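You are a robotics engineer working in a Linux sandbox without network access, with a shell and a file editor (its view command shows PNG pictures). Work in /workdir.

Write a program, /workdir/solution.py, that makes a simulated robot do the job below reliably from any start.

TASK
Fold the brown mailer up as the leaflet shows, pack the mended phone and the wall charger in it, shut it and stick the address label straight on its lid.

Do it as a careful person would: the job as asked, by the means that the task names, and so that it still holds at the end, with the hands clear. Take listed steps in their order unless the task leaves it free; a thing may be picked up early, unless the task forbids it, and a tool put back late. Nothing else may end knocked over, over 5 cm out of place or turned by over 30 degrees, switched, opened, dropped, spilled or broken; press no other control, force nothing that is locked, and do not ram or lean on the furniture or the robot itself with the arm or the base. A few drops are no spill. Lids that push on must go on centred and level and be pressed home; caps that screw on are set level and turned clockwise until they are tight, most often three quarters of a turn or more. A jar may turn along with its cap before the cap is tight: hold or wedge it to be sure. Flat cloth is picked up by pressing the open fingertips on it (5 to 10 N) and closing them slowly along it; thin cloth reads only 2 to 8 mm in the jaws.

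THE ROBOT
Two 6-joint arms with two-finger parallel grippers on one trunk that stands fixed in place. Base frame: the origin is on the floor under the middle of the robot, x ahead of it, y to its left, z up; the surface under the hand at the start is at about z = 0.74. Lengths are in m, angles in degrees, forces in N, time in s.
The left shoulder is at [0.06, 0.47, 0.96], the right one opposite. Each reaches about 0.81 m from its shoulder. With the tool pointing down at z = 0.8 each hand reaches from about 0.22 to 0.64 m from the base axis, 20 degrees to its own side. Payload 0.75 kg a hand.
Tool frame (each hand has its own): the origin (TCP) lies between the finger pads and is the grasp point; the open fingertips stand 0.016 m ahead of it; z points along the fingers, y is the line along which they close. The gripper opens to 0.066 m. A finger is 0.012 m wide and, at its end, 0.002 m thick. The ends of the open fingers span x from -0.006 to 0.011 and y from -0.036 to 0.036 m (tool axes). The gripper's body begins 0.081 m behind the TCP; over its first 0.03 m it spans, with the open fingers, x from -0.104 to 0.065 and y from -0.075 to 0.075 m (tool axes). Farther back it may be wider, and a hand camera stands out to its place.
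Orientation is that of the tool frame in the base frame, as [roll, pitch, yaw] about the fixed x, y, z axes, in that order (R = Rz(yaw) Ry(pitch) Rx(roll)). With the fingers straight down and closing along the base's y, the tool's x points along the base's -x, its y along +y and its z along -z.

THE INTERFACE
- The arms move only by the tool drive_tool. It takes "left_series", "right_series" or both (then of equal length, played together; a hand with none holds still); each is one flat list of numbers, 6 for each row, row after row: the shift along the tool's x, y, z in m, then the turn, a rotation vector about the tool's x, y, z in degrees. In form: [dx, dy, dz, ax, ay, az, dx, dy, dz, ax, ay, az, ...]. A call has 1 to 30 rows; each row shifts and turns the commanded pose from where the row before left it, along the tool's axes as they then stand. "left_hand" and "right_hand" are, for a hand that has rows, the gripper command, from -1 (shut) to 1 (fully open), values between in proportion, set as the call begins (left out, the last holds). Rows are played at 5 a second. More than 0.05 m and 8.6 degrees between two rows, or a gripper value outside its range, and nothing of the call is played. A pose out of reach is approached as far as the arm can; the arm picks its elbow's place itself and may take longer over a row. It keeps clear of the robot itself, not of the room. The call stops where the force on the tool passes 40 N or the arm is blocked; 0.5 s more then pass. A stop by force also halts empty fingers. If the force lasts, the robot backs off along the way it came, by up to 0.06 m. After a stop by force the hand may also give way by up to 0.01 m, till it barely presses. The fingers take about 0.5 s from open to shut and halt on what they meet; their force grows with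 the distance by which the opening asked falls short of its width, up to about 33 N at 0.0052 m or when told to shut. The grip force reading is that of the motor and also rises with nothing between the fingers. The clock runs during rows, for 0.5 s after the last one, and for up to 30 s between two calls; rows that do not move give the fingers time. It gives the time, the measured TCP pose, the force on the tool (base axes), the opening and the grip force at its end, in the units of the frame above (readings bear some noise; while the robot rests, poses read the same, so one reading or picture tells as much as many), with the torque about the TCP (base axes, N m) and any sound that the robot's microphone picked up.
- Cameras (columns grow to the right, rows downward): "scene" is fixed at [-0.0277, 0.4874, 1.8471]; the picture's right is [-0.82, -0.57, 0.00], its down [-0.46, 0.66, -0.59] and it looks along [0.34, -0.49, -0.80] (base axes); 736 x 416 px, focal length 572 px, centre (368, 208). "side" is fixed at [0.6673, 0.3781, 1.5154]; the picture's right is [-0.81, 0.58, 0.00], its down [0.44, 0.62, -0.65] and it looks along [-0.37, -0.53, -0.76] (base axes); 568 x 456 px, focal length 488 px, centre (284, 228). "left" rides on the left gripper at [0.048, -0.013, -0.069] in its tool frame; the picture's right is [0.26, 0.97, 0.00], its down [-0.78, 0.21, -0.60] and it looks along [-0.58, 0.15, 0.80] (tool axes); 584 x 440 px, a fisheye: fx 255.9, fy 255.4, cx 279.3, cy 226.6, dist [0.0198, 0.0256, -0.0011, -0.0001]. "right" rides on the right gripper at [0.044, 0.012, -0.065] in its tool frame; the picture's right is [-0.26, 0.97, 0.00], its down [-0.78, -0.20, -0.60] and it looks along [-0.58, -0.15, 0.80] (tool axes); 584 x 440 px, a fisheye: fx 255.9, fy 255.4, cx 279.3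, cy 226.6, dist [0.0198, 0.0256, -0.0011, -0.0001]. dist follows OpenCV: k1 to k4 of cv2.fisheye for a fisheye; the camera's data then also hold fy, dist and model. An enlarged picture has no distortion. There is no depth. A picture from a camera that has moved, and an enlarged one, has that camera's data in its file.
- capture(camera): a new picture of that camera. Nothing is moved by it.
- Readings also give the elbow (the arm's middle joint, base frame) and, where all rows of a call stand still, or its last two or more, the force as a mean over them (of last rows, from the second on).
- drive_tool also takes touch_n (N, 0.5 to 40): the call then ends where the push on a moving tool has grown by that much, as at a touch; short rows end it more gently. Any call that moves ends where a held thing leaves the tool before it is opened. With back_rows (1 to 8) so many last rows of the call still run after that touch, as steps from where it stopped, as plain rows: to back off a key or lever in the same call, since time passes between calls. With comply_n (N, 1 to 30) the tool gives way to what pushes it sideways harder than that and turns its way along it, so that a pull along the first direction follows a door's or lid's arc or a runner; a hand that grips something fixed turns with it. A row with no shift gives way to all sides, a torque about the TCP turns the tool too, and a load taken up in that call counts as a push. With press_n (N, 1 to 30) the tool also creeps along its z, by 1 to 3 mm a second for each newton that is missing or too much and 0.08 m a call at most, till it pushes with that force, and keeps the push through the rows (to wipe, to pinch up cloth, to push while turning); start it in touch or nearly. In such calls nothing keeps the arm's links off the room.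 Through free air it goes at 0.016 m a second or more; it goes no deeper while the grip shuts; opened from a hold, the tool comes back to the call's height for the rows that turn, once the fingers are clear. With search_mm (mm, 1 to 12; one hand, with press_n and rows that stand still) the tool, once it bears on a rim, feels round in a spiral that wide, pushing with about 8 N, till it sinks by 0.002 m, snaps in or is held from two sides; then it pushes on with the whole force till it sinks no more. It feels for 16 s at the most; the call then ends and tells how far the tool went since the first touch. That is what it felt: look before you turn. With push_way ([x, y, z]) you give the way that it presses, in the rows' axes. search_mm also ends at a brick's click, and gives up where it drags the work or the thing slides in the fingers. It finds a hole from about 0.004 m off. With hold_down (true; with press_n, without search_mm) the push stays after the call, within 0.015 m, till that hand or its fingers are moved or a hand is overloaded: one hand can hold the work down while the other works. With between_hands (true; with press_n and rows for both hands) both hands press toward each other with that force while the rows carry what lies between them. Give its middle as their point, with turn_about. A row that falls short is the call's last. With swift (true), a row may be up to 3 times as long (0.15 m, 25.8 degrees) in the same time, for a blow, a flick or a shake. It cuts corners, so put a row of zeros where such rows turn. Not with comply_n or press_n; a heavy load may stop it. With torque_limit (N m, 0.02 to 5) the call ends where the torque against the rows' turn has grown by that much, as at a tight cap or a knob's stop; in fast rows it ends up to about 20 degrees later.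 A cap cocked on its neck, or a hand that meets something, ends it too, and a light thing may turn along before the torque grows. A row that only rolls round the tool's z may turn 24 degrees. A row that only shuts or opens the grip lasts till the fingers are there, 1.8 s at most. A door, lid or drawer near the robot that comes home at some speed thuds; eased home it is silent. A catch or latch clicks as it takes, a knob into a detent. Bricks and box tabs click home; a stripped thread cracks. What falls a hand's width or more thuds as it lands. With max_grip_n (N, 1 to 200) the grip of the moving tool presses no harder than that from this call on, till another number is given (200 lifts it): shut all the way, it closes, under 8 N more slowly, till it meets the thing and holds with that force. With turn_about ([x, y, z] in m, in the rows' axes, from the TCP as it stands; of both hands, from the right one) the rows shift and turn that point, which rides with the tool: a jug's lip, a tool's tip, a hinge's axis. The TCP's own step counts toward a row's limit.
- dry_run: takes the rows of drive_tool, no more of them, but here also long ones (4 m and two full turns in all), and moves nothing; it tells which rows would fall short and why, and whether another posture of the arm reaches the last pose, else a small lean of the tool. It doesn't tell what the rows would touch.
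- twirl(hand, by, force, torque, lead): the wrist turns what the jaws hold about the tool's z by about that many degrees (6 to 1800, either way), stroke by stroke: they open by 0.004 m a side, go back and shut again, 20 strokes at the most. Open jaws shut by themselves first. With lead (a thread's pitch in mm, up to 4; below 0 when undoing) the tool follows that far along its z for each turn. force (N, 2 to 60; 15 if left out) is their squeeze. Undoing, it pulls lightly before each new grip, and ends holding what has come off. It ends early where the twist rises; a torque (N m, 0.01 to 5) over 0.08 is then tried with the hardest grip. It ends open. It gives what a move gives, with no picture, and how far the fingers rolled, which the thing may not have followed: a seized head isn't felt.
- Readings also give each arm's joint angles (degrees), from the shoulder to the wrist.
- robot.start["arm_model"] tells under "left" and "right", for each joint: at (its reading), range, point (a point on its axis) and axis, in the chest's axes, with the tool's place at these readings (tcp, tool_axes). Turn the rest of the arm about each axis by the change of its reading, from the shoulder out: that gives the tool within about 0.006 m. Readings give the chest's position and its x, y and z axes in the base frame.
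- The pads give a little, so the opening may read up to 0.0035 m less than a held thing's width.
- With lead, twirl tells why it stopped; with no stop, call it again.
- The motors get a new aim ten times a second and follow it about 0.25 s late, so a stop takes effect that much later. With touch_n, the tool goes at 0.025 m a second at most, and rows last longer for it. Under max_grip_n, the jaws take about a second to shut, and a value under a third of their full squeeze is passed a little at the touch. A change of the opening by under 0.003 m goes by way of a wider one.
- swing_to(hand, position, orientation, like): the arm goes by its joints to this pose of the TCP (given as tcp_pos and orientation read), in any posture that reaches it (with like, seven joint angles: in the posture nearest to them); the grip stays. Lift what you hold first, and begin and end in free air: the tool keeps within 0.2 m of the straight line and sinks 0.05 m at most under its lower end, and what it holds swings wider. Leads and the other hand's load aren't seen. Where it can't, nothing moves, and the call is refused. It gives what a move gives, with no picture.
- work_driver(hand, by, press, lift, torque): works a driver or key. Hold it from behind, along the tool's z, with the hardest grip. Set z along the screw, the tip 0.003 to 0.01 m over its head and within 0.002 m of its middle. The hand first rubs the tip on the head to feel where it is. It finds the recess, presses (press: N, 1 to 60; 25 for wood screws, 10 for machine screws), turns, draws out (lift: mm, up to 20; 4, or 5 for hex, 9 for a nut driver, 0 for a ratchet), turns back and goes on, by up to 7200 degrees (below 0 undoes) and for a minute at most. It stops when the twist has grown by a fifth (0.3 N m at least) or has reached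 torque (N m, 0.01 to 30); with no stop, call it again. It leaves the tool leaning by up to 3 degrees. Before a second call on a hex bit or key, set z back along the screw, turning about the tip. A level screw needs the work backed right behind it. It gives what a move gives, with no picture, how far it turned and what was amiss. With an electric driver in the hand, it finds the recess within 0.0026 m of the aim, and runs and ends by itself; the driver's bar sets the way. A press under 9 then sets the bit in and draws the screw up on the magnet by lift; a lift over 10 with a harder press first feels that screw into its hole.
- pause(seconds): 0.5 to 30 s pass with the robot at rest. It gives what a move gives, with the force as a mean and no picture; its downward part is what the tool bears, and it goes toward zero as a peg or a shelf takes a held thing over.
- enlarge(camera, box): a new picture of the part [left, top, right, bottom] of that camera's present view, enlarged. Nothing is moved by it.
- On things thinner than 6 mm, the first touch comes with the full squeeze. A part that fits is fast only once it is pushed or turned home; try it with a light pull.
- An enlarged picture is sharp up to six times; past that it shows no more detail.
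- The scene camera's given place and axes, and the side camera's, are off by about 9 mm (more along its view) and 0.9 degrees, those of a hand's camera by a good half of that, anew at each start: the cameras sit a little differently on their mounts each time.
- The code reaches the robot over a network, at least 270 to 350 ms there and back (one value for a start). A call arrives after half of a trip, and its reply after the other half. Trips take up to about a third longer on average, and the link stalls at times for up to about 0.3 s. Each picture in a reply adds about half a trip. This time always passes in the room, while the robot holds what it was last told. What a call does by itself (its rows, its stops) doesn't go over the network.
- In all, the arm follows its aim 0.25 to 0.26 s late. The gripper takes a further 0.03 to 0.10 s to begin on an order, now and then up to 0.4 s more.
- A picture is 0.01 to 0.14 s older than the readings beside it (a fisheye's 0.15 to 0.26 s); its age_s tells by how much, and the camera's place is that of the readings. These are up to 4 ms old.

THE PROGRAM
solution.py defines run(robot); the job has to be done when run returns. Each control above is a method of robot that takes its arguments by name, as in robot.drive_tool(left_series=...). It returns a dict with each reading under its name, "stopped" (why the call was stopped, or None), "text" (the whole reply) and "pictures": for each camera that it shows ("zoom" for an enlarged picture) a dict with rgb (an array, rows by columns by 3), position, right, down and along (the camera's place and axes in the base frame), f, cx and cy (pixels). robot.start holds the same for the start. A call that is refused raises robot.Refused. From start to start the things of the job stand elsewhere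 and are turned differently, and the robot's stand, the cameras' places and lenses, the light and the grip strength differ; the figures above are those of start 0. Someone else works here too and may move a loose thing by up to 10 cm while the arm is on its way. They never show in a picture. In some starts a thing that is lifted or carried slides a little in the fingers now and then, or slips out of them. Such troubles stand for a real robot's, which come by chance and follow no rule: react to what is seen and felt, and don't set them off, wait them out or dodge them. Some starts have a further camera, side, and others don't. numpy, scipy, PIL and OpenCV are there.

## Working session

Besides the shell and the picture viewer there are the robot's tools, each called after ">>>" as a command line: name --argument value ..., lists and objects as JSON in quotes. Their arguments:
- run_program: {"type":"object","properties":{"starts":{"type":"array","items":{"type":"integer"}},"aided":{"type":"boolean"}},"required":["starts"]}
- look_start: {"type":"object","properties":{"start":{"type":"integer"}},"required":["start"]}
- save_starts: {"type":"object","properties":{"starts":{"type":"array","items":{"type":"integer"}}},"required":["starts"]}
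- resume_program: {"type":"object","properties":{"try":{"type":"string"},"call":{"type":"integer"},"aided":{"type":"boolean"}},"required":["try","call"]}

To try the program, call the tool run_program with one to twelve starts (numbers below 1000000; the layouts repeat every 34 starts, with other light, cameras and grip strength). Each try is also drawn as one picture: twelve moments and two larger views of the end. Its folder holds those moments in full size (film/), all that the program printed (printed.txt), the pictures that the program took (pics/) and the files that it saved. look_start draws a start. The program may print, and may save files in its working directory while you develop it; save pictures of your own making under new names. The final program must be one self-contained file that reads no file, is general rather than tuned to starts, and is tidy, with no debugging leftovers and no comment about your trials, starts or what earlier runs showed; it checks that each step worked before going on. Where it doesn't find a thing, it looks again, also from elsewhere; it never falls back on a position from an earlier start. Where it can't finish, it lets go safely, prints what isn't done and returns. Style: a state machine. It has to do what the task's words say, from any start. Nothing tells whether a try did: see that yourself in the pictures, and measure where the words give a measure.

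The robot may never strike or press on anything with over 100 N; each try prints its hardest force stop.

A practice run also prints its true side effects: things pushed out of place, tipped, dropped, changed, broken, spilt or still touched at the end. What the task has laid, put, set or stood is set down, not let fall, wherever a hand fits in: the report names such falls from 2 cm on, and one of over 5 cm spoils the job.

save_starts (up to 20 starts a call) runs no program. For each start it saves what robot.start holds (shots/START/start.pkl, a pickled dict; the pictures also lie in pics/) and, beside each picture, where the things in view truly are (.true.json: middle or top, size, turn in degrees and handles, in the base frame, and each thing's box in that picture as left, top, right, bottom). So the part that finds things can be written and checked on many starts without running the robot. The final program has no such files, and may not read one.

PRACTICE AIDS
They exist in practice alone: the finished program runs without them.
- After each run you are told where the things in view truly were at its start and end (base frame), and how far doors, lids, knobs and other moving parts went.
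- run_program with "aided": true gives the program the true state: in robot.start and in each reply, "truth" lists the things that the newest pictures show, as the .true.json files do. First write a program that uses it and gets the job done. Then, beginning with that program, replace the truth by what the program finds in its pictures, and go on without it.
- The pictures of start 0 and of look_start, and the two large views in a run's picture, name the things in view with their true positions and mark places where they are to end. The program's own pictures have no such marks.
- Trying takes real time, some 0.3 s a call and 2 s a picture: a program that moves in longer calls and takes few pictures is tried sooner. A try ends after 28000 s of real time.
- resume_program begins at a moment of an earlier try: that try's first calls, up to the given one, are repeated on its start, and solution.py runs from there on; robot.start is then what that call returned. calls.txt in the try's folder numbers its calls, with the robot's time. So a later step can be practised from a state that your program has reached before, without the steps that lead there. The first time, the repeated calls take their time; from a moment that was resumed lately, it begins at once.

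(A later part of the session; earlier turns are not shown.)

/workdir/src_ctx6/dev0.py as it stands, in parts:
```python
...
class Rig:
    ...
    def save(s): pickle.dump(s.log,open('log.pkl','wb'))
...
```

```bash
cd /workdir; cat src/shape.py src/card.py src/bench.py src/room.py
```

```text
# ---------------------------------------------------------------- the gripper's shape

def block(x, y, back):
    return [(-1, 0, 0, -x[0]), (1, 0, 0, x[1]), (0, -1, 0, -y[0]), (0, 1, 0, y[1]), (0, 0, 1, -back[0]), (0, 0, -1, back[1])]


def solid(planes):
    planes = np.array(planes, float)
    return planes / np.linalg.norm(planes[:, :3], axis=1)[:, None] * [1, 1, 1, 0.001]


FINGER = solid(block((-23, 30), (0, 27), (0, 87)) + [(0, 1, .47, 2), (1, 0, .35, 5), (-1, 0, .35, 5)])
PALM_BLOCKS = [((-23, 30), (-77, 77), (87, 110)), ((-116, -68), (-24, 24), (107, 150)), ((33, 60), (-35, 35), (82, 110)),
               ((-70, 36), (-36, 36), (110, 240))]
PALM = [solid(block(*b)) for b in PALM_BLOCKS]


def lattice(*spans, step):
    """Points on the faces of a block."""
    X = grid(*[np.linspace(a, b, int(np.ceil((b - a) / step)) + 1) for a, b in spans])
    return X[((X == X.min(0)) | (X == X.max(0))).any(1)]


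STAND_FRONT, STAND_TOP = 0.18, 0.862     # the robot keeps its hands ahead of the one or above the other
STAND_BALLS = grid([0.11, 0.145], np.arange(-0.6, 0.6, 0.025), [0.828], [0.03], [0])
PALM_POINTS = np.vstack([lattice(*b, step=20) for b in PALM_BLOCKS]) * [.001, .001, -.001]
FINGER_POINTS = np.array([(x * min(5 + .35 * d, 26), y * min(2 + .47 * d, 27), -d)
                          for d in (4, 16, 28, 40, 52, 64, 76) for x in (-1, 1) for y in (0, 1)]) / 1000
FINGERTIPS = np.array([[0, 0.035, 0], [0, -0.035, 0]])


def hand_points(T, gap):
    finger = FINGER_POINTS + [0, gap / 2, 0]
    return apply(T, np.vstack([finger, finger * [1, -1, 1], PALM_POINTS]))


def hand_distance(T, gap, X, fingers=True):
    """Roughly how far each point is from a gripper at pose T."""
    L = apply(inv(T), X)
    parts = [(L, part) for part in PALM]
    if fingers:
        parts.append((np.column_stack([L[:, 0], np.abs(L[:, 1]) - gap / 2, L[:, 2]]), FINGER))
    return np.min([(Y @ part[:, :3].T - part[:, 3]).max(1) for Y, part in parts], axis=0)

# ---------------------------------------------------------------- the mailer
# Its frame lies under the middle of its floor: u to the right, v to the back, z up.

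CARD = 0.0026
WALLS = {'back': 1, 'front': -1}
HEEL = np.array([0, 0.0515, 0])
Panel = namedtuple('Panel', 'parent pivot axis outline')


def panel(parent, pivot, axis, outline):
    outline = np.array(outline) / 1000
    if cv2.contourArea(np.float32(outline), True) < 0:
        outline = outline[::-1]
    return Panel(parent, np.array([*np.divide(pivot, 1000), CARD / 2]), np.array([*axis, 0.]), outline)


def cut_blank():
    """The panels as they lie flat (mm), each with the crease that joins it to its parent."""
    whole = lambda half: half + [(-u, v) for u, v in half[::-1]]
    panels = {
        'floor': panel(None, (0, 0), (1, 0), whole([(88.3, -51.5), (88.3, 51.5)])),
        'front': panel('floor', (0, -51.5), (-1, 0), whole(
            [(0.01, -100.3), (5.1, -101.7), (8.8, -105.4), (10.2, -110.4), (85, -110.4), (85, -51.5)])),
        'back': panel('floor', (0, 51.5), (1, 0), whole([(85, 51.5), (85, 110.6)])),
        'lid': panel('back', (0, 110.6), (1, 0), whole([(77, 110.6), (77, 210.2)])),
        'tuck': panel('lid', (0, 210.2), (1, 0), whole(
            [(72.1, 210.2), (72.1, 240.7), (70.5, 249), (65.7, 256.3), (58.5, 261), (50, 262.7)]))}
    ear = [(85, 107.8), (107.7, 106.7), (131.5, 92.7), (131.5, 59.2), (127.3, 55), (85, 54.5)]
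    flaps = (
        ('outer', 'floor', 88.3, [(88.3, -51.5), (93, -52.8), (147.3, -52.8), (147.3, 52.8), (93, 52.8), (88.3, 51.5)]),
        ('top', '{} outer', 147.3, [(147.3, -48.6), (154.1, -48.6), (154.1, 48.6), (147.3, 48.6)]),
        ('inner', '{} top', 154.1, [(154.1, -48.6), (209.6, -45.5), (209.6, -9.1), (212.6, -7), (212.6, 7), (209.6, 9.1),
                                    (209.6, 45.5), (154.1, 48.6)]),
        ('front ear', 'front', 85, [(u, -v) for u, v in ear]),
        ('back ear', 'back', 85, ear),
        ('wing', 'lid', 77, [(77, 203.3), (126.3, 186.2), (126.3, 155), (115, 136.7), (101.5, 122.7), (91.5, 117), (77, 113.7)]))
    for side, sign in SIGN.items():
        for name, parent, crease, outline in flaps:
            panels[f'{side} {name}'] = panel(parent.format(side), (sign * crease, 0), (0, -sign), [(sign * u, v) for u, v in outline])
    return panels


PANELS = cut_blank()
NAMES = list(PANELS)
CREASES = NAMES[1:]
SLOTS = [np.array([(s * 78.8, -10.9), (s * 78.8, 10.9), (s * 83.4, 10.9), (s * 83.4, -10.9)][::s]) / 1000 for s in (-1, 1)]


def carries(crease, name):
    return name is not None and (name == crease or carries(crease, PANELS[name].parent))


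def panel_poses(folds):
    """Where each panel is, in the mailer's frame, when the creases are folded by these angles.

    The floor's angle is that by which it is tipped up about the back crease."""
    R = rot([-np.radians(folds.get('floor', 0.)), 0, 0])
    poses = {'floor': pose(HEEL - R @ HEEL, R)}
    for name in CREASES:
        p = PANELS[name]
        R = rot(p.axis * np.radians(folds.get(name, 0.)))
        poses[name] = poses[p.parent] @ pose(p.pivot - R @ p.pivot, R)
    return poses


def along_outline(outline, step):
    """Points along a polygon, and the outward direction at each."""
    points, outward = [], []
    for a, b in zip(outline, np.roll(outline, -1, 0)):
        n = int(round(np.linalg.norm(b - a) / step))
        points += [a + (b - a) * (k + 0.5) / n for k in range(n)]
        outward += [unit(b - a)[::-1] * [1, -1]] * n
    return np.array(points), np.array(outward)


def rim_samples():
    """Points round all panels: the panel, the place, the outward direction and the crease (0 at a cut edge)."""
    rows = []
    for k, (name, own) in enumerate(PANELS.items()):
        joins = [c for c in CREASES if name in (c, PANELS[c].parent)]
        for outline in [own.outline] + SLOTS * (name == 'floor'):
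            for xy, out in zip(*along_outline(outline, 0.005)):
                on = [c for c in joins if abs((xy - PANELS[c].pivot[:2]) @ PANELS[c].axis[1::-1]) < 1e-4]
                rows.append([k, *xy, 0, *out, 0, NAMES.index(on[0]) if on else 0])
    rows = np.array(rows)
    return rows[:, 0].astype(int), rows[:, 1:4], rows[:, 4:7], rows[:, 7].astype(int)


RIM_PANEL, RIM, RIM_OUT, RIM_CREASE = rim_samples()
BOUNDS = np.array([((p.outline.max(0) + p.outline.min(0)) / 2, np.ptp(p.outline, axis=0) / 2) for p in PANELS.values()])
CARRIES = np.array([[carries(c, name) for c in NAMES] for name in NAMES])
OUTLINES = {name: np.insert(along_outline(p.outline, 0.005)[0], 2, CARD / 2, 1) for name, p in PANELS.items()}


def inside(outline, xy):
    a, b, x, y = outline.T, np.roll(outline, -1, 0).T, xy[:, :1], xy[:, 1:2]
    return (((a[1] > y) != (b[1] > y)) & (x < a[0] + (y - a[1]) * (b[0] - a[0]) / (b[1] - a[1] + 1e-12))).sum(1) % 2 == 1


def panel_fill(name):
    outline = PANELS[name].outline
    xy = grid(*[np.arange(a + 0.006, b, 0.012) for a, b in zip(outline.min(0), outline.max(0))])
    xy = np.vstack([xy[inside(outline, xy)], RIM[RIM_PANEL == NAMES.index(name), :2][::2]])
    return np.column_stack([xy, np.full(len(xy), CARD / 2)])


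FILL = {name: panel_fill(name) for name in NAMES}


def card_points(box, folds):
    return np.vstack([apply(box @ T, FILL[name]) for name, T in panel_poses(folds).items()])


def edges_in_view(folds, eye):
    """The edges that an eye sees: points, outward directions, directions along them, panels, and the points of the outline."""
    frames = np.array(list(panel_poses(folds).values()))
    eyes = np.einsum('kji,kj->ki', frames[:, :3, :3], eye - frames[:, :3, 3])
    faces = CARD * (eyes[:, 2] > CARD / 2)
    R = frames[RIM_PANEL, :3, :3]
    X = np.einsum('nij,nj->ni', R, RIM + faces[RIM_PANEL, None] * UP) + frames[RIM_PANEL, :3, 3]
    far = np.linalg.norm(eye - X, axis=1)
    bent = np.array([True] + [abs(folds.get(c, 0)) > 45 for c in CREASES])
    seen = ((np.abs(eyes[RIM_PANEL, 2]) > 0.12 * far) | (RIM_CREASE == 0)) & bent[RIM_CREASE]
    L = X @ frames[:, :3, :3] - np.einsum('kj,kji->ki', frames[:, :3, 3], frames[:, :3, :3])[:, None]
    t = (faces[:, None] - L[..., 2]) / (eyes[:, 2:] - L[..., 2] + 1e-12)
    hits = L[..., :2] + t[..., None] * (eyes[:, None, :2] - L[..., :2])
    near = (t * far > 0.001) & (t < 1) & (np.abs(hits - BOUNDS[:, None, 0]) < BOUNDS[:, None, 1]).all(2)
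    for k in np.flatnonzero(near.any(1)):
        behind = np.flatnonzero(seen & near[k] & (RIM_PANEL != k))
        seen[behind[inside(PANELS[NAMES[k]].outline, hits[k, behind])]] = False
    out = np.einsum('nij,nj->ni', R[seen], RIM_OUT[seen])
    X, normal, panels = X[seen], R[seen, :, 2], RIM_PANEL[seen]
    thickness = (CARD - 2 * faces[panels]) * (np.sum(out * (eye - X), 1) > 0) * (RIM_CREASE[seen] == 0)
    return X, out, np.cross(out, normal), panels, X + thickness[:, None] * normal

# ---------------------------------------------------------------- moving about the bench

class Bench(Hands):
    """Both hands, with what is known of the mailer and of the things round it."""

    def __init__(self, robot):
        super().__init__(robot)
        self.box, self.folds, self.room, self.holder = on_table(0.3, 0, -90), dict.fromkeys(NAMES, 0.), None, None

    def obstacles(self, side):
        other = self.arm[OTHER[side]]
        return np.vstack([hand_points(other.T, other.gap), card_points(self.box, self.folds)])

    def spare(self, T, gap, X, load):
        """The least distance of a hand and its load from the points X, the table, the robot's stand and the things about."""
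        P = hand_points(T, gap)
        near = X[np.abs(X - apply(T, [0, 0, -0.08])).max(1) < 0.2]
        distances = [P[:, 2] - TABLE, np.maximum(P[:, 0] - STAND_FRONT, P[:, 2] - STAND_TOP), hand_distance(T, gap, near)]
        if self.room:
            distances.append(self.room.clearance(P))
        if load:
            distances.append(block_distance(T @ load[0], load[1], near))
        return np.concatenate(distances).min()

    def parking(self, side, like=None, beside=None):
        """A pose beside the mailer, and beside the place it is to go to, from which the hand's camera sees it."""
        y = -SIGN[side] * max(-SIGN[side] * T[1, 3] for T in (self.box, self.box if beside is None else beside))
        T = on_table(0.3, np.clip(y, -0.12, 0.06), -90) @ hand(side, [220, 70, 200], (40, 12), -95)
        T[:3, 3] += np.clip(-SIGN[side] * (y - T[1, 3]) + 0.22, 0, 0.1) * np.array([0, -SIGN[side], 0.7])
        return T if like is None else pose(T[:3, 3], axes(T[:3, 2], like[:3, 1]))

    def routes(self, side, A, B):
        """Poses to go by from A to B: first plain ones, then ever more roundabout ones."""
        over = lambda T, h: raised(T, max(0, h - (T[2, 3] - TABLE) * 1000))
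        yield []
        for h in (60, 110, 160):
            yield [over(A, h), over(B, h)]
        for h, back in grid([0, 110, 160], [0, 50]):
            yield [over(backed(A, back), h), self.parking(side, A), self.parking(side, B), over(backed(B, back), h)]
        chance = np.random.default_rng(0)
        for k in range(150):
            out, into = (raised(backed(T, chance.uniform(0, 90)), chance.uniform(0, 30 + k)) for T in (A, B))
            middle = between(out, into, chance.uniform())
            middle[:3, 3] += chance.uniform([-0.12, -0.12, 0], [0.08, 0.12, 0.14])
            yield [out, middle, into]

    def travel(self, side, T, gap=None):
        """Take a hand to a pose by a way that is clear, and set its opening."""
        arm = self.arm[side]
        gap = arm.grip if gap is None else gap
        A, goal = arm.goal, arm.posture(T)
        if goal is None:
            raise Trouble(f'the {side} hand cannot reach {np.round(T[:3, 3], 3)}')
        X = self.obstacles(side)
        spare = lambda P: self.spare(P, max(gap, arm.gap), X, arm.load)
        ends = [(spare(E), E) for E in (A, T)]
        best, most = None, -0.012
        for k, route in enumerate(self.routes(side, A, T)):
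            stops = [arm.aim] + [arm.posture(P) for P in route] + [goal]
            if any(q is None for q in stops):
                continue
            path, least = [], 1
            for a, b in zip(stops, stops[1:]):
                n = max(np.abs(b - a).max() / 0.13, apart(arm.true(a), arm.true(b))[0] / 0.03)
                path += list(np.linspace(a, b, int(np.ceil(n)) + 1)[1:])
            for P in map(arm.true, path):
                least = min(least, spare(P) - min(0.02, *(e + 0.15 * apart(P, E)[0] for e, E in ends)))
                if least < most:
                    break
            else:
                best, most = path or [goal], least
            if most > -0.001 - 1e-4 * k:
                break
        if k > 9: print('route',k,round(most*1000))  #dev
        if best is None:
            raise Trouble(f'the {side} hand finds no clear way to {np.round(T[:3, 3], 3)}')
        self.lead({side: best}, {side: gap}, {side: np.zeros(3)}, free=True, wait=1)

    def park(self, *sides, beside=None):
        for side in sides:
            T = self.parking(side, beside=beside)
            if np.divide(apart(self.arm[side].goal, T), (0.03, 5)).max() > 1:
                self.travel(side, T)

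    def work(self, side, poses, push=None, gap=None, **options):
        """Lead a hand through poses in the mailer's frame; push is a force in that frame, mirrored for the left hand."""
        force = None if push is None else {side: self.box[:3, :3] @ np.multiply(push, [SIGN[side], 1, 1])}
        self.go({side: [self.box @ T for T in poses]}, force=force, grip=None if gap is None else {side: gap}, **options)

    def bear_down(self, force, *sides):
        self.go({}, force={s: -force * UP for s in sides}, wait=1)

    def relax(self, *sides):
        """Stop pushing, so that the hands stay where they are."""
        for s in sides:
            self.arm[s].trim = np.zeros(6)
        self.lead({s: [self.arm[s].q] for s in sides}, force={s: np.zeros(3) for s in sides}, sliding=True)

    def lift_off(self, *sides):
        self.relax(*sides)
        self.go({s: [raised(self.arm[s].goal, h) for h in (5, 25)] for s in sides}, step=0.012)

    def back_off(self, side, height=0.09):
        """Draw a hand back along its fingers till their tips are at this height."""
        arm = self.arm[side]
        T = arm.goal
        far = np.clip((TABLE + height - T[2, 3]) / -T[2, 2] * 1000, 20, 110)
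        ends = [raised(backed(T, f * far), (f - 1) * far * T[2, 2]) for f in (1, 0.6, 0.3, 0)]
        self.go({side: next((end for end in ends if arm.solve(end) is not None and arm.ease(end[None])[0] > 0), raised(T, 25))}, sliding=True)

# ---------------------------------------------------------------- the room on the table

SIZES = {'phone': np.array([0.112, 0.049, 0.016]), 'charger': np.array([0.086, 0.035, 0.018]),
         'label': np.array([0.052, 0.074, 0.075]), 'feeder': np.array([0.12, 0.118, 0.075])}
CELL = 0.004
MAP_X, MAP_Y, MAP_Z = np.arange(0.06, 0.9, CELL), np.arange(-0.64, 0.64, CELL), np.arange(CELL / 2, 0.32, CELL)


def signed_distance(solid):
    outer, inner = (cv2.distanceTransform(np.uint8(cells), cv2.DIST_L2, cv2.DIST_MASK_PRECISE) for cells in (~solid, solid))
    return (outer - inner + solid - np.float32(0.5)).clip(-12, 12) * np.float32(CELL)


def distance_field(heights):
    """How far each place over the map is from what stands there, up to a few centimetres."""
    level = np.dstack([signed_distance(heights > z) for z in MAP_Z])
    field = level.copy()
    for k in range(1, 12):
        np.minimum(field[..., k:], np.hypot(level[..., :-k].clip(0), np.float32((k - 0.5) * CELL)), out=field[..., k:])
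    return field


def within(T, distance):
    """The map's cells round a pose."""
    return np.hypot(MAP_X[:, None] - T[0, 3], MAP_Y - T[1, 3]) < distance


def look_up(field, X):
    first = MAP_X[0], MAP_Y[0], TABLE + MAP_Z[0]
    return field[tuple(np.int16(np.rint((X[..., i] - float(first[i])) / CELL)).clip(0, n - 1) for i, n in enumerate(field.shape))]


def block_distance(T, size, X):
    """How far points are from a block that stands on the table at pose T."""
    d = np.abs(apply(inv(T), X) - size * UP / 2) - size / 2
    return np.linalg.norm(d.clip(0), axis=-1) + d.max(-1).clip(max=0)


def open_cells(table, heights):
    """The table without what is both tall and broad."""
    return table & ~ndimage.binary_opening(heights > 0.07, iterations=7)


class Room:
    """The table's outline, the heights of what stands on it for good, and the loose things."""

    def __init__(self, table, heights, things):
        self.table, self.things = signed_distance(~table), {}
        for name, T in things.items():
            self.note(name, T)
        cells = grid(MAP_X, MAP_Y, [TABLE])
        loose = np.min([block_distance(T, SIZES[name], cells) for name, T in self.things.items()], axis=0) < 0.018
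        heights = ndimage.grey_opening(np.where(loose.reshape(table.shape), 0, heights), 2)
        self.field, self.open = distance_field(heights), open_cells(table, heights)

    def note(self, name, T):
        """Keep the place of a loose thing; the feeder stands under its label."""
        T = self.things[name] = on_table(*where(T))
        if name == 'label':
            self.things['feeder'] = T @ pose([0, 0.045, 0])
        return T

    def around(self, name, distance):
        """The cells near a loose thing's last place at which it may be now."""
        return within(self.things[name], distance) & (self.open | (name == 'label'))

    def support(self, X):
        """How far points are from the table's edge, on its inner side."""
        return look_up(self.table, X)

    def clearance(self, X, but=()):
        d = look_up(self.field, X)
        for name, T in self.things.items():
            if name not in but:
                near = (np.abs(X[..., 0] - T[0, 3]) < 0.12) & (np.abs(X[..., 1] - T[1, 3]) < 0.12)
                d[near] = np.minimum(d[near], block_distance(T, SIZES[name], X[near]))
        return d


def carried(frames, X):
    """The points X as each of many frames carries them."""
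    return np.float32(X) @ np.float32(frames[:, :3, :3]).transpose(0, 2, 1) + np.float32(frames[:, None, :3, 3])


def frames_at(places):
    frames = np.tile(pose([0, 0, TABLE]), (len(places), 1, 1))
    frames[:, :2, 3], frames[:, :3, :3] = places[:, :2], Rotation.from_euler('z', places[:, 2:], degrees=True).as_matrix()
    return frames
```

```bash
cd /workdir; cat src/track.py src/sight.py; ls runs/088_start2/pics | tail -30
```

```text
# ---------------------------------------------------------------- following the mailer

RANGES = {'front': (0, 112), 'back': (0, 100), 'lid': (-70, 96), 'tuck': (-10, 120), 'outer': (0, 96), 'ear': (-45, 120), 'wing': (-10, 120)}
SIDE_SHAPES = ((0, 0, 0), (52, 38, 70), (90, 90, 90))   # flat, sprung open and locked: outer wall, top and inner wall
CHAIN = ('outer', 'top', 'inner')
ROLLED = (*CHAIN, 'front ear', 'back ear')
ANGLES = slice(3, 3 + len(NAMES))


def locked(folds):
    """The creases that rolled sides keep as they are."""
    rolled = [s for s in SIDES if min(folds[f'{s} outer'], folds[f'{s} inner']) > 80]
    return [f'{s} {part}' for s in rolled for part in ROLLED] + ['front', 'back'] * bool(rolled)


class Fit:
    """A guess at the mailer's place and folds and at the cameras' poses, held against pictures.

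    x: the place (m, m, degrees), the angles and a correction for each camera; doubt: how far x may be from its start."""

    def __init__(self, pictures, box, folds, near):
        cameras = [np.repeat([0.0006, 0.002], 3) * (1 if near is None else 0.5 if p.name == near else 2) for p in pictures]
        angles = [0.7 if folds[name] == 0 or name in locked(folds) and name not in WALLS else 6 for name in NAMES]
        self.pictures, self.doubt = pictures, np.r_[0.01, 0.01, 4, angles, np.ravel(cameras)]
        self.scales = [p.f[0] / 1000 / max(0.13, apart(p.T, box)[0]) for p in pictures]
        self.x = self.start = np.r_[where(box), [folds[name] for name in NAMES], np.zeros(6 * len(pictures))]

    def but(self, changes):
        other = copy.copy(self)
        other.x, other.start, other.doubt = self.x.copy(), self.start.copy(), self.doubt.copy()
        for name, value in changes.items():
            k = slice(3) if name == 'place' else 3 + NAMES.index(name)
            other.x[k] = other.start[k] = value
            other.doubt[k] = self.doubt[k] if name == 'place' else 8 if value else 0.7
        return other

    @property
    def box(self):
        return on_table(*self.x[:3])

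    @property
    def folds(self):
        return dict(zip(NAMES, self.x[ANGLES].tolist()))

    def views(self):
        """Each picture with its camera where this guess has it, and its pixels per millimetre at the mailer."""
        for p, d, scale in zip(self.pictures, self.x[ANGLES.stop:].reshape(-1, 6), self.scales):
            view = copy.copy(p)
            view.T = p.T @ nudge(d)
            yield view, scale

    def refined(self, *reaches):
        """The guess moved till its edges lie on those of the pictures, sought within these millimetres."""
        fit = copy.copy(self)
        for reach in reaches:
            J, error, scale, weight = fit.misfit(reach)
            step = np.zeros(len(fit.x))
            for k in range(5):
                w = weight * (1 + ((error + J @ step) / np.maximum(1, scale / (1.5 + k))) ** 2) ** -2 / np.maximum(2, scale / 1.5) ** 2
                H = J.T @ (J * w[:, None]) + np.diag(fit.doubt ** -2.)
                step = -np.linalg.solve(H, J.T @ (w * error) + (fit.x - fit.start) / fit.doubt ** 2)
            fit.x = fit.x + step
        return fit

    def misfit(self, reach):
        """For each edge point found: how its error changes with x, that error, the pixels searched and its weight."""
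        box, folds, parts = self.box, self.folds, []
        frames = box @ np.array(list(panel_poses(folds).values()))
        hinges = np.array([(apply(T, p.pivot), T[:3, :3] @ p.axis) for T, p in zip(frames, PANELS.values())])
        hinges[0] = apply(box, HEEL), -box[:3, 0]
        for i, (view, scale) in enumerate(self.views()):
            pixels = int(np.clip(reach * scale, 3, 20))
            edges = match_edges(view, box, folds, pixels)
            X, normal, target, panel, strength = (values[edges.strength > 0] for values in edges)
            error, slope = edge_errors(view, X, normal, target)
            turns = np.radians(np.cross(X, slope) @ hinges[:, 1].T - slope @ np.cross(hinges[:, 1], hinges[:, 0]).T)
            J = np.zeros((len(X), len(self.x)))
            J[:, :2], J[:, 2] = slope[:, :2], np.radians(np.cross(X - box[:3, 3], slope)[:, 2])
            J[:, ANGLES] = turns * CARRIES[panel]
            slope = slope @ view.T[:3, :3]
            J[:, ANGLES.stop + 6 * i:][:, :6] = -np.hstack([slope, np.cross(apply(inv(view.T), X), slope)])
            parts.append((J, error, np.full(len(X), pixels), strength))
        return map(np.concatenate, zip(*parts))

    def edges(self, reach=1.5):
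        """For each panel, how many of its edge points are in view, and how many of them are found."""
        counts = np.zeros((2, len(NAMES)))
        for view, scale in self.views():
            edges = match_edges(view, self.box, self.folds, int(np.clip(reach * scale + 1, 3, 20)))
            counts += [np.bincount(edges.panel, weights, len(NAMES)) for weights in (None, np.minimum(1.5 * edges.strength, 1))]
        return counts

    def areas(self):
        """For each panel, how many square centimetres of it the pictures show as bare table, and how many as card."""
        outlines, areas = [apply(self.box @ T, OUTLINES[name]) for name, T in panel_poses(self.folds).items()], np.zeros((2, len(NAMES)))
        for view, scale in self.views():
            drawn, middles = np.zeros(view.small.shape, np.uint8), apply(inv(view.T), [X.mean(0) for X in outlines])
            for k in np.argsort(-np.linalg.norm(middles, axis=1)):
                if middles[k, 2] > 0:
                    cv2.fillPoly(drawn, [np.int32(view.pixels(outlines[k]).clip(-999, 2000) * 4)], int(k) + 1, shift=3)
            areas += [np.bincount(drawn[sign * view.small > 0.5], None, len(NAMES) + 1)[1:] / (5 * scale) ** 2 for sign in (-1, 1)]
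        return areas

    def cover(self):
        return self.areas().sum(1) @ [-2.5, 1.2]

    def score(self, reach=1.5):
        return self.edges(reach).sum(1) @ [-0.4, 1] + self.cover()

    def borne_out(self, crease='floor', few=10):
        """The share of edge points that are found on what a crease carries; it is low also where only few are in view."""
        shown, found = self.edges()[:, CARRIES[:, NAMES.index(crease)]].sum(1)
        return found / (shown + few)

    def others(self, crease):
        """Guesses with other angles of one crease."""
        guesses = [self.but({crease: a}) for a in np.arange(*RANGES[crease.split()[-1]], 6 if crease in ('back', 'lid') else 9)]
        if crease == 'back':
            return [g.but({'floor': 0}) for g in guesses] + [self.but({'back': a, 'floor': a}) for a in (16, 22, 28, 34, 40)]
        if crease.endswith('outer'):
            return guesses + [self.but({crease.replace('outer', part): a for part, a in zip(CHAIN, shape)}) for shape in SIDE_SHAPES]
        return guesses

    def scanned(self, crease, named):
        """The best guess over all angles of one crease. A crease that was not expected to change needs plainer proof."""
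        guesses, k = self.others(crease), 3 + NAMES.index(crease)
        scores = np.array([g.score(3) for g in guesses])
        peaks = np.flatnonzero(scores == ndimage.maximum_filter1d(scores, 3))
        rivals = [guesses[i].refined(6, 3, 2) for i in peaks[np.argsort(-scores[peaks])[:2]]]
        rivals = [g for g in rivals if named or g.borne_out(crease) > 0.55]
        return max([self] + rivals, key=lambda g: g.score() - (6 if named else 16) * min(1, abs(g.x[k] - self.x[k]) / 15))

    def mended(self, creases):
        """The guess with the named creases scanned, and those whose panels the pictures speak against."""
        fit = self
        for k, crease in enumerate(NAMES):
            if crease.split()[-1] in RANGES and (crease.endswith('outer') or crease not in locked(fit.folds)):
                shown, found, bare, covered = np.vstack([fit.edges(), fit.areas()])[:, CARRIES[:, k]].sum(1)
                if crease in creases or found + 3 < 0.7 * shown or bare > 0.1 * covered + 2:
                    fit = fit.scanned(crease, crease in creases)
        return fit

    def searched(self):
        """Guesses moved to where, within a wide range, this shape covers card and no table."""
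        round_about = lambda fit, step, n, turns: [fit.but({'place': fit.x[:3] + d}) for d in grid(*[step * np.arange(-n, n + 1)] * 2, turns)]
        for fit in sorted(round_about(self, 0.035, 3, (-20, 0, 20)), key=Fit.cover)[-3:]:
            for step, turn in ((0.014, 7), (0.007, 3), (0.005, 2)):
                fit = max(round_about(fit, step, 1, (-turn, 0, turn)), key=Fit.cover)
            yield fit


def track(pictures, box, folds, creases, near):
    """The fit of the mailer to the pictures; the named creases may have any angle, and the near hand's picture counts most."""
    starts = [Fit(pictures, box, folds, near)]
    if 10 < folds['back'] < 50:
        starts = [starts[0].but({'floor': a}) for a in (0, folds['back'])]
    best = lambda guesses: max(guesses, key=Fit.score)
    fit = best(start.refined(10, 7, 4, 3, 2) for start in starts)
    if fit.borne_out() < 0.6:
        fit = best([fit] + [guess.refined(10, 7, 4, 3, 2) for start in starts for guess in start.searched()])
    return fit.mended(creases).refined(2)

# ---------------------------------------------------------------- seeing

# Hand poses from which a hand's camera looks at the blank: tip (mm), lean, spin.
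VIEWS = (((260, 60, 190), (0, -15), -90), ((150, 10, 150), (45, 0), -90), ((110, 130, 160), (30, -30), -90),
         ((0, 70, 150), (40, -15), -140), ((70, 90, 150), (20, 5), 180), ((130, 60, 210), (5, -20), 185),
         ((120, 30, 150), (10, 10), -90), ((40, 30, 160), (20, -25), -20), ((110, 50, 150), (10, -5), 35),
         ((60, 40, 220), (25, -10), -60))
# How far off joints, arm base, hand camera and fixed camera may be.
ARM_DOUBT = np.r_[np.radians([1.5, 1, 1, 3, 2, 4]), [0.003] * 3, np.radians([0.4] * 3), [0.005] * 3, np.radians([0.5] * 3)]
CAMERA_DOUBT = np.r_[0.008, 0.008, 0.015, np.radians([0.9] * 3)]


class Sight(Bench):
    """Finds the true places of cameras, hands and things."""

    def __init__(self, robot):
        super().__init__(robot)
        self.cameras = robot.start['pictures']
        self.fixed = [name for name in self.cameras if name not in SIDES]
        self.nominal = {name: camera_pose(data) for name, data in self.cameras.items()}
        for side, arm in self.arm.items():
            self.nominal[side] = inv(arm.measured @ TIP) @ self.nominal[side]
        self.mount, self.trusted, self.chance = dict(self.nominal), [], np.random.default_rng(0)

    def eye(self, name, q=None):
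        return self.arm[name].true(q) @ self.mount[name] if name in SIDES else self.mount[name]

    def picture(self, name, data):
        q = self.arm[name].q if name in SIDES else None
        picture = Picture(data, self.eye(name, q), np.vstack([STAND_BALLS] + [arm.balls() for arm in self.arm.values()]))
        picture.name, picture.q = name, q
        return picture

    def capture(self, name):
        return self.picture(name, self.robot.capture(camera=name)['pictures'][name])

    def close_up(self, name, X):
        """A fixed camera's enlarged picture of these points."""
        whole = self.picture(name, self.cameras[name])
        px, size = whole.pixels(X), np.array(whole.clear.shape[::-1])
        half = size / 2 * np.clip(((np.ptp(px, axis=0) + 30) / size).max(), 0.25, 0.9)
        middle = np.clip((px.min(0) + px.max(0)) / 2, half, size - half)
        box = np.r_[middle - half, middle + half].astype(int).tolist()
        return self.picture(name, self.robot.enlarge(camera=name, box=box)['pictures']['zoom'])

    def share_in_view(self, name, X):
        picture = self.picture(name, self.cameras[name])
        return picture.read(picture.free, picture.pixels(X)).mean()

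    def tour(self):
        """Pictures of the blank and its surroundings from all cameras, with the hands high above the table."""
        frame = on_table(np.clip(self.box[0, 3], 0.29, 0.33), np.clip(self.box[1, 3], -0.12, 0.08), -90)
        card, pictures, best = card_points(self.box, {}), [], dict.fromkeys(self.fixed, -1)
        self.park(*SIDES)
        for side in SIDES:
            for T in [frame @ hand(side, *view) for view in VIEWS] + [self.parking(side)]:
                if self.arm[side].ease(T[None])[0] > 3:
                    self.travel(side, T, OPEN)
                    pictures.append(self.capture(side))
                for name in self.fixed:
                    share = self.share_in_view(name, card)
                    if share > best[name] + 0.2:
                        best[name] = share
                        pictures += [self.capture(name), self.close_up(name, card)]
        return pictures

    def adjust(self, x):
        """Take these corrections for the blank, the arms and the cameras."""
        self.box = on_table(*x[:3])
        for (side, arm), d in zip(self.arm.items(), x[3:39].reshape(2, 18) * ARM_DOUBT):
            shoulder = pose(arm.chain.points[1])
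            arm.offset, arm.base = d[:6], shoulder @ nudge(d[6:12]) @ inv(shoulder)
            self.mount[side] = self.nominal[side] @ nudge(d[12:])
        for name, d in zip(self.fixed, x[39:].reshape(-1, 6) * CAMERA_DOUBT):
            self.mount[name] = self.nominal[name] @ nudge(d)

    def calibrate(self, pictures):
        """Find the corrections under which all pictures show the blank in one place. Gives how many of a hand's do, at least."""
        x = np.r_[where(self.box), np.zeros(36 + 6 * len(self.fixed))]
        self.adjust(x)
        for p in pictures:
            turn_to_blank(p, self.box)
        for reaches in ((14, 10, 7, 5, 3, 3), (7, 5, 3, 3), (4, 3, 3)):
            fits = []
            for p in pictures:
                H, count = fit_to_blank(p, self.box, reaches)
                doubt = 4 * np.linalg.inv(H) + np.diag(np.repeat([0.0003, 0.001], 3) ** 2)
                if count > 40:
                    fits.append((p, inv(self.box) @ p.T, np.linalg.inv(np.linalg.cholesky(doubt))))

            def misfits(x):
                self.adjust(x)
                return np.array([W @ deviation(self.box @ T, self.eye(p.name, p.q)) for p, T, W in fits]).reshape(-1, 6)

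            def residuals(x):
                r = misfits(x)
                return np.r_[(r / (1 + np.sum(r * r, 1, keepdims=True) / 25) ** 0.4).ravel(), x[3:]]
            x = least_squares(residuals, x, x_scale=np.r_[0.003, 0.003, 0.5, np.ones(len(x) - 3)], max_nfev=25).x
            agree = np.linalg.norm(misfits(x), axis=1) < 8
            for p in pictures:
                p.T = self.eye(p.name, p.q)
        sound = Counter(fit[0].name for ok, fit in zip(agree, fits) if ok)
        self.trusted = [name for name in self.fixed if sound[name]]
        return min(sound[side] for side in SIDES)

    def pictures_of(self, X):
        """Pictures from the hands' cameras, and from the fixed ones that have the points in view."""
        return [self.capture(side) for side in SIDES] + [self.close_up(c, X) for c in self.trusted if self.share_in_view(c, X) > 0.25]

    def pictures_past(self, X):
        """Such pictures, without what the mailer hides of the points."""
        return [p.mask_mailer(self.box, self.folds, X.mean(0)) for p in self.pictures_of(X)]

    def peek(self, X, shown=None):
        """One more picture, if a hand is free: from where its camera best sees the points X, or what shown gives for an eye."""
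        frame, views = on_table(*X.mean(0)[:2], -90), []
        masked = lambda picture: picture if shown else picture.mask_mailer(self.box, self.folds, X.mean(0))
        for side, arm in self.arm.items():
            if side == self.holder or arm.force.any() or arm.load or arm.T[2, 3] < TABLE + 0.02:
                continue
            for T in (frame @ hand(side, *view) for view in VIEWS):
                if arm.ease(T[None])[0] > 3 and self.spare(T, arm.gap, self.obstacles(side), None) > 0.03:
                    balls = np.vstack([arm.balls(arm.posture(T)), self.arm[OTHER[side]].balls()])
                    blind = masked(Picture(self.cameras[side], T @ self.mount[side], balls))
                    Y = shown(blind.T[:3, 3]) if shown else X
                    C = apply(inv(blind.T), Y)
                    worth = blind.read(blind.free, blind.pixels(Y)) @ (C[:, 2].clip(0) ** 2 / np.linalg.norm(C, axis=1) ** 3)
                    views.append((worth * self.chance.uniform(0.75, 1), side, T))
        if not views:
            return []
        _, side, T = max(views, key=lambda view: view[0])
        home = self.arm[side].goal
        self.travel(side, T)
        picture = self.capture(side)
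        self.travel(side, home)
        return [masked(picture)]

    def look(self, *creases, near=None, closely=False):
        """Find the mailer's place and folds anew. The named creases may have any angle; closely: they have to be seen well."""
        pictures = self.pictures_of(card_points(self.box, self.folds))
        fit = track(pictures, self.box, self.folds, creases, near)
        for crease in ('floor',) + creases * closely:
            def shown(eye):
                X, _, _, panels, _ = edges_in_view(self.folds, apply(inv(self.box), eye))
                return apply(self.box, X[CARRIES[panels, NAMES.index(crease)]])
            if fit.borne_out(crease) < 0.4:
                print('  peek', crease, round(fit.borne_out(crease), 2))  #dev
                pictures += self.peek(self.box[None, :3, 3], shown)
                fit = track(pictures, self.box, self.folds, creases, near)
        self.looked(pictures, fit, creases, near)  #dev
        if fit.borne_out() < 0.3:
            raise Trouble('the mailer is not seen plainly')
        self.box, self.folds = fit.box, {name: a * (abs(a) > 3.5) for name, a in fit.folds.items()}
        self.folds.update({name: 90 for name in locked(self.folds) if name not in WALLS})
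        self.notice(pictures)

    def notice(self, pictures):
        """Where bare table shows in place of a loose thing, seek that round about."""
        for name, last in list(self.room.things.items()):
            if name in TOPS and any(p.at(p.table, top_points(name, last, 0.6)).mean() > 0.6 for p in pictures):
                spot = top_of(name, last)[:3, 3]
                T, plain = seek([p.mask_mailer(self.box, self.folds, spot) for p in pictures], name, self.room.around(name, 0.15))
                print('  notice', name, where(T) * [1e3, 1e3, 1], round(plain, 2))  #dev
                if plain > PLAIN:
                    self.room.note(name, T)

    def search(self, name, pictures, allowed, places, found=(None, -1)):
        """Seek a thing in the pictures, and look at these places from above till it is plain."""
        for place in [None, *places]:
            if place is not None:
                pictures += self.peek(top_points('label', on_table(*place[:2], 0, -0.05), 1.5))
            found = plainest([found, seek(pictures, name, allowed)])
            self.found(name, pictures, *found)  #dev
            if found[1] > PLAIN:
                return found[0]
        raise Trouble(f'the {name} is not found')

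    def find(self, name):
        """The pose of a loose thing on the table, seen anew."""
        last = self.room.things[name]
        pictures = self.pictures_past(top_points(name, last))
        T, plain = fit_face(pictures, name, top_of(name, last))
        self.found(name, pictures, T, plain)  #dev
        if plain < 1.5 * PLAIN:
            round_about = where(last) + [(0, 0, 0), (0, 0.07, 0), (0, -0.07, 0), (-0.07, 0, 0)]
            T = self.search(name, pictures, self.room.around(name, 0.2), round_about, (T, plain))
        return self.room.note(name, T)
318_side.json
318_side.png
320_scene.json
320_scene.png
321_right.json
321_right.png
322_left.json
322_left.png
323_side.json
323_side.png
325_scene.json
325_scene.png
326_right.json
326_right.png
327_left.json
327_left.png
328_side.json
328_side.png
330_scene.json
330_scene.png
331_right.json
331_right.png
332_left.json
332_left.png
333_side.json
333_side.png
334_zoom.json
334_zoom.png
335_zoom.json
335_zoom.png
```

```bash
cd /workdir; python3 -c "
from PIL import Image
ims=[Image.open('runs/088_start2/pics/'+n) for n in ('334_zoom.png','335_zoom.png','331_right.png','332_left.png')]
W=Image.new('RGB',(1400,1000))
for i,im in enumerate(ims):
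    im.thumbnail((700,500)); W.paste(im,(700*(i%2),500*(i//2)))
W.save('view/a.png')"; tail -22 runs/088_start3/out.txt; cat src/dev5.py src/eyes5.py src/run5.py src/head.py
```

```text
== #253 t387 stand_front
== #253 t387 crease_back
room left None 16
 #257 before l -182,-129,217 e(1,-1,2) g0.2/26 r 157,183,200 e(1,-0,-0) g0.2/26 Lfear=-10 front=81 Rfear=-10
      Lfear=-10 Louter=0 lid=-0 Rbear=0 F [ 1.  -0.5 -4.6] [-8.1  1.5 -1.9]
room left None 16
  #268 look28 b0.95 mv(0,-6,-1)
room left None 16
 #275 0 l -14,-51,31 e(1,-0,-1) g2.2/33 r 20,95,3 e(0,-0,0) g0.2/26 front=89
      back=-0 front=89 Lbear=0 Lfear=-10 Louter=0 lid=0 Rbear=0 Rfear=-10 Router=0 F [-0.5  1.1  4.3] [-0.5  1.4 12.9]
 #280 6 l -14,-51,42 e(0,-0,-0) g2.2/33 r 20,95,3 e(0,-0,0) g0.2/26 box(0,-0,0,t6) back=6 front=82
      back=6 front=82 Lbear=0 Lfear=-10 Louter=0 lid=0 Rbear=0 Rfear=-10 Router=0 F [-0.8  9.4 -6.5] [-0.4  0.3 14.3]
 #285 12 l -14,-50,53 e(1,-1,1) g2.2/33 r 20,95,4 e(0,-0,1) g0.2/26 box(0,-0,1,t11) back=8 lid=3 front=78
      back=8 front=78 Lbear=0 Lfear=-10 Louter=0 lid=3 Rbear=0 Rfear=-10 Router=0 F [-0.7  1.2 -7.4] [-0.5  2.1 14.6]
 #290 20 l -14,-47,66 e(1,-2,-1) g2.2/34 r 20,95,4 e(0,-0,1) g0.2/26 box(0,0,1,t17) back=11 lid=6 Router=-2 front=72
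      back=11 front=72 Lbear=0 Lfear=-10 Louter=0 lid=6 Rbear=0 Rfear=-10 Router=-2 F [ 1.2  1.4 -8.4] [ 1.2  1.7 16.5]
 #295 28 l -13,-45,74 e(1,-6,-6) g2.2/33 r 20,95,5 e(-0,-0,2) g0.2/26 box(0,1,1,t19) lid=9 Router=-9
      back=11 front=70 Lbear=0 Lfear=-10 Louter=0 lid=9 Rbear=0 Rfear=-10 Router=-9 F [  1.5   2.6 -14.1] [ 1.   2.4 17.6]
 #300 36 l -12,-43,81 e(2,-11,-11) g2.2/33 r 20,95,7 e(-0,-0,4) g0.2/26 box(1,1,1,t21) back=7 lid=14 Router=-14
      back=7 front=71 Lbear=0 Lfear=-10 Louter=0 lid=14 Rbear=0 Rfear=-10 Router=-14 F [  1.5  -5.5 -18.4] [ 4.  2. 22.]
 #305 44 l -11,-41,85 e(3,-18,-17) g2.3/33 r 20,95,8 e(0,0,6) g0.2/26 box(1,1,1,t21) 
      back=6 front=72 Lbear=0 Lfear=-10 Louter=0 lid=16 Rbear=0 Rfear=-10 Router=-15 F [  1.3 -16.7 -12.6] [ 4.2  2.6 23.2]

import pickle,zlib,time,traceback,sys
np.set_printoptions(precision=1,suppress=True,linewidth=170)
_out=[]; _print=print
def print(*a): _out.append(' '.join(str(x) for x in a))
SHORT={'back wall':'back','front wall':'front','tuck flap':'tuck','lid':'lid'}
for _n in SIDES: SHORT.update({_n+' '+a:_n+' '+b for a,b in (('outer wall','outer'),('wall top','top'),('inner wall','inner'),('front ear','front ear'),('back ear','back ear'),('lid wing','wing'))})
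LONG={'phone':'mended phone','charger':'wall charger','label':'address label'}
def abbr(k): return k.replace('left ','L').replace('right ','R').replace('front ear','fear').replace('back ear','bear')
class Spy:
    def __init__(s,robot):
        s.r=robot; s.start=robot.start; s.Refused=robot.Refused; s.truth={}; s.when={}; s.n=0; s.t=0; s.note(robot.start); s.snaps={}; s.looks=[]; s.log=[]
        if 'arm_model' not in s.start: s.start={**s.start,**pickle.loads(zlib.decompress(RESUME[2]))}
    def note(s,r):
        for t in r.get('truth') or []: n=t['name'].replace('brown mailer ',''); s.truth[n]=t; s.when[n]=s.n
        if 't' in r: s.t=r['t']
        for k in r:
            if 'sound' in k or 'heard' in k: print(f'  #{s.n} SOUND',r[k])
        if r.get('stopped'): print(f'  #{s.n} STOP',r['stopped'][:90])
    def __getattr__(s,n):
        def f(**k):
            r=getattr(s.r,n)(**k); s.n+=1; s.note(r); s.log.append((s.n,n,k,{a:b for a,b in r.items() if a not in('pictures','text','truth')})); return r
        return f
    def ang(s,since=-1): return {SHORT[k]:v['now'] for k,v in s.truth.items() if k in SHORT and s.when[k]>=since}
    def box(s):
        m=s.truth['brown mailer']; A=[];Bp=[]; last=max(s.when[n] for n in s.truth if n in SHORT or n=='brown mailer')
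        for n,t in s.truth.items():
            if s.when[n]<last: continue
            sg=-1 if 'left' in n else 1; n=n.replace('left ','').replace('right ','')
            c={'outer wall':(88.3,0),'back wall':(0,51.5),'front wall':(0,-51.5)}.get(n)
            if c: A.append((sg*c[0]/1000,(51.5-(51.5-c[1])*cosd(m['tilt']))/1000)); Bp.append(t['pivot'][:2])
            if n=='brown mailer': A.append((0,.0515*(1-cosd(m['tilt'])))); Bp.append(t['centre'][:2])
        if len(A)<3: return on_table(*m['centre'][:2],m['yaw'])
        A=np.array(A)@[1,1j];Bp=np.array(Bp)@[1,1j]; a=np.angle(np.sum((Bp-Bp.mean())*np.conj(A-A.mean()))); t=Bp.mean()-A.mean()*np.exp(1j*a)
        return on_table(t.real,t.imag,np.degrees(a))
    def thing(s,n): t=s.truth[LONG[n]]; return on_table(*t['centre'][:2],t['yaw'])
_Job=Job
class Job(_Job):
    def __init__(s,robot):
        _Job.__init__(s,robot); s.D=np.eye(4); s.shown={}; s.now='survey'
        if RESUME:
            d=pickle.loads(zlib.decompress(RESUME[1])); robot.n=RESUME[0]; robot.truth=d.pop('truth'); robot.when=dict.fromkeys(robot.truth,0); robot.note(robot.start)
            for h,a in d.pop('arms').items(): s.arm[h].__dict__.update(a)
            things=d.pop('things'); s.__dict__.update(d); s.room=Room(*s.relief); s.room.things=things
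        s.aided=bool(robot.truth)
    def snap(s):
        if s.room: s.robot.snaps[s.robot.n]=zlib.compress(pickle.dumps({**{k:v for k,v in s.__dict__.items() if k not in ('arm','robot','room','cameras')},'truth':s.robot.truth,'things':s.room.things,
            'arms':{h:{k:v for k,v in a.__dict__.items() if k!='chain'} for h,a in s.arm.items()}}))
    def picture(s,name,data):
        p=_Job.picture(s,name,data); p.n=s.robot.n;  p.meta={k:v for k,v in data.items() if k!='rgb'}; return p
    def keep(s,kind,P,**k):
        r=s.robot; t={'box':s.D@r.box(),'folds':r.ang(),'fresh':list(r.ang(P[0].n)),'things':{n:r.truth.get(l) for n,l in LONG.items()},'D':s.D,'tilt':r.truth['brown mailer']['tilt']} if s.aided else None
        r.looks.append(dict(kind=kind,state=s.now,pics=[(p.n,p.name,p.q,p.T,np.float32(p.balls),p.meta) for p in P],box=s.box,folds=dict(s.folds),truth=t,holder=s.holder,
            things=dict(s.room.things) if s.room else {},hands={h:(a.T,a.gap) for h,a in s.arm.items()},**k))
    def calibrate(s,P):
        n=_Job.calibrate(s,P)
        if s.aided: s.D=s.box@inv(s.robot.box())
        print('cal',n,s.trusted,(where(s.box)-where(inv(s.D)@s.box))*[1e3,1e3,1]); s.keep('cal',P); return n
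    def st(s,tag='',*hs):
        o=''; r=s.robot; s.snap()
        for h in hs or SIDES:
            a=s.arm[h]; g=(inv(s.box)@a.goal)[:3,3]*1000; p=(inv(s.box)@a.T)[:3,3]*1000
            o+=f" {h[0]} {p[0]:.0f},{p[1]:.0f},{p[2]:.0f} e({p[0]-g[0]:.0f},{p[1]-g[1]:.0f},{p[2]-g[2]:.0f}) g{a.gap*1000:.1f}/{a.squeeze:.0f}"
        print(f" #{r.n} {abbr(tag)}{o}",s.news())
    def news(s):
        if not s.aided: return ''
        r=s.robot; D=where(inv(s.box)@s.D@r.box())*[1e3,1e3,1]; tilt=r.truth['brown mailer']['tilt']; new={k:v for k,v in r.ang().items() if abs(v-s.shown.get(k,0))>2}; s.shown.update(new)
        return (f"box({D[0]:.0f},{D[1]:.0f},{D[2]:.0f}{',t%d'%tilt if tilt else ''}) " if abs(D).max()>1.5 or tilt else '')+' '.join(f"{abbr(k)}={v:.0f}" for k,v in new.items())
    def looked(s,P,fit,creases,near):
        s.keep('look',P,creases=creases,near=near,fit=(fit.box,fit.folds)); r=s.robot; b=fit.borne_out(); o=''
        mv=where(inv(s.box)@fit.box)*[1e3,1e3,1]
        if np.abs(mv/[4,4,2]).max()>1: o+=f' mv({mv[0]:.0f},{mv[1]:.0f},{mv[2]:.0f})'
        o+=''.join(f" {abbr(k)}>{v:.0f}"+(f'/{fit.borne_out(k):.1f}' if k in creases and len(creases)<9 else '') for k,v in fit.folds.items() if abs(v-s.folds[k])>6 or k in creases and len(creases)<9)
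        if s.aided:
            d=where(inv(s.D@r.box())@fit.box)*[1e3,1e3,1]; bad={abbr(k):(round(fit.folds[k]),round(v)) for k,v in r.ang(P[0].n).items() if abs(fit.folds[k]-v)>(13 if k.split()[-1] in('top','inner') else 7)}
            if np.abs(d/[3,3,1.3]).max()>1: o+=f' OFF({d[0]:.0f},{d[1]:.0f},{d[2]:.1f})'
            if bad: o+=f' BAD{bad}'
        if o or b<.5: print(f'  #{r.n} look{len(r.looks)-1} b{b:.2f}'+o)
    def found(s,name,P,T,plain,kind='find',due=None):
        s.keep(kind,P,name=name,T=T,due=due); o=''
        if due is not None: d=deviation(due,T); o+=f' due{np.r_[d[:3]*1000,np.degrees(d[3:])]}'
        if s.aided and LONG[name] in s.robot.truth:
            t=s.robot.truth[LONG[name]]; d=apply(inv(T)@s.D,t['centre'])*1000; o+=f" err({d[0]:.0f},{d[1]:.0f},{d[2]:.0f},{(t['yaw']-where(inv(s.D)@T)[2]+90)%180-90:.1f})"
            if kind in('stuck','packed'): o+=f" inbox{apply(inv(s.robot.box()),t['centre'])*1000} {t['yaw']-where(s.robot.box())[2]:.1f} t{t['tilt']}"
        print(f'  #{s.robot.n} {kind}{len(s.robot.looks)-1} {name} {where(T)*[1e3,1e3,1]} c{plain:.2f}'+o)
def _wrap(name):
    f=getattr(Job,name)
    def g(s):
        if name!='recover': s.now=name; s.snap(); print(f'== #{s.robot.n} t{s.robot.t:.0f} {name}')
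        if name==STOP: raise SystemExit
        try: return f(s)
        except (Trouble,s.robot.Refused) as e: print('  !!',[(x.name,x.lineno) for x in traceback.extract_tb(e.__traceback__)][1:4],s.news()); raise
    setattr(Job,name,g)
for _n in 'survey clear_table crease_front crease_back stand_front stand_back fold_ears fold_sides fold_wings fold_tuck pack shut take_label lay_label press_label recover'.split(): _wrap(_n)
if RESUME: Job.survey=lambda s:START or s.now
_Room=Room.__init__
def _room(s,table,heights,things): _Room(s,table,heights,things); JOBS[-1].relief=table,np.float16(heights),copy.deepcopy(things)
Room.__init__=_room; JOBS=[]; _ji=Job.__init__
def _jinit(s,robot): JOBS.append(s); _ji(s,robot)
Job.__init__=_jinit; _run=run
def run(robot):
    robot=Spy(robot)
    try: _run(robot); print(f'== #{robot.n} t{robot.t:.0f} end',{abbr(k):round(v) for k,v in robot.ang().items()})
    except SystemExit: pass
    except Exception: print([(f.name,f.lineno) for f in traceback.extract_tb(sys.exc_info()[2])][1:],repr(sys.exc_info()[1])[:200])
    finally:
        keep={k:v for k,v in robot.start.items() if k in('arm_model','chest position')}; keep['pictures']={c:{**v,'rgb':v['rgb']*0} for c,v in JOBS[-1].cameras.items()}
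        pickle.dump((robot.log,robot.looks),open('log.pkl','wb')); pickle.dump((robot.snaps,zlib.compress(pickle.dumps(keep))),open('snaps.pkl','wb')); open('out.txt','w').write('\n'.join(_out)+'\n')
"""Folds the mailer, packs the phone and the charger in it, shuts it and sticks the address label on its lid.

The job is a state machine (class Job, function run). Each state looks at the mailer, does what is left of its step, checks
the result in new pictures and names the next state; after trouble the hands get clear and the state begins again.
Below it lie the choice of places to work (Planner), the cameras (Sight), clear ways (Bench) and the soft arms (Hands).
"""
```

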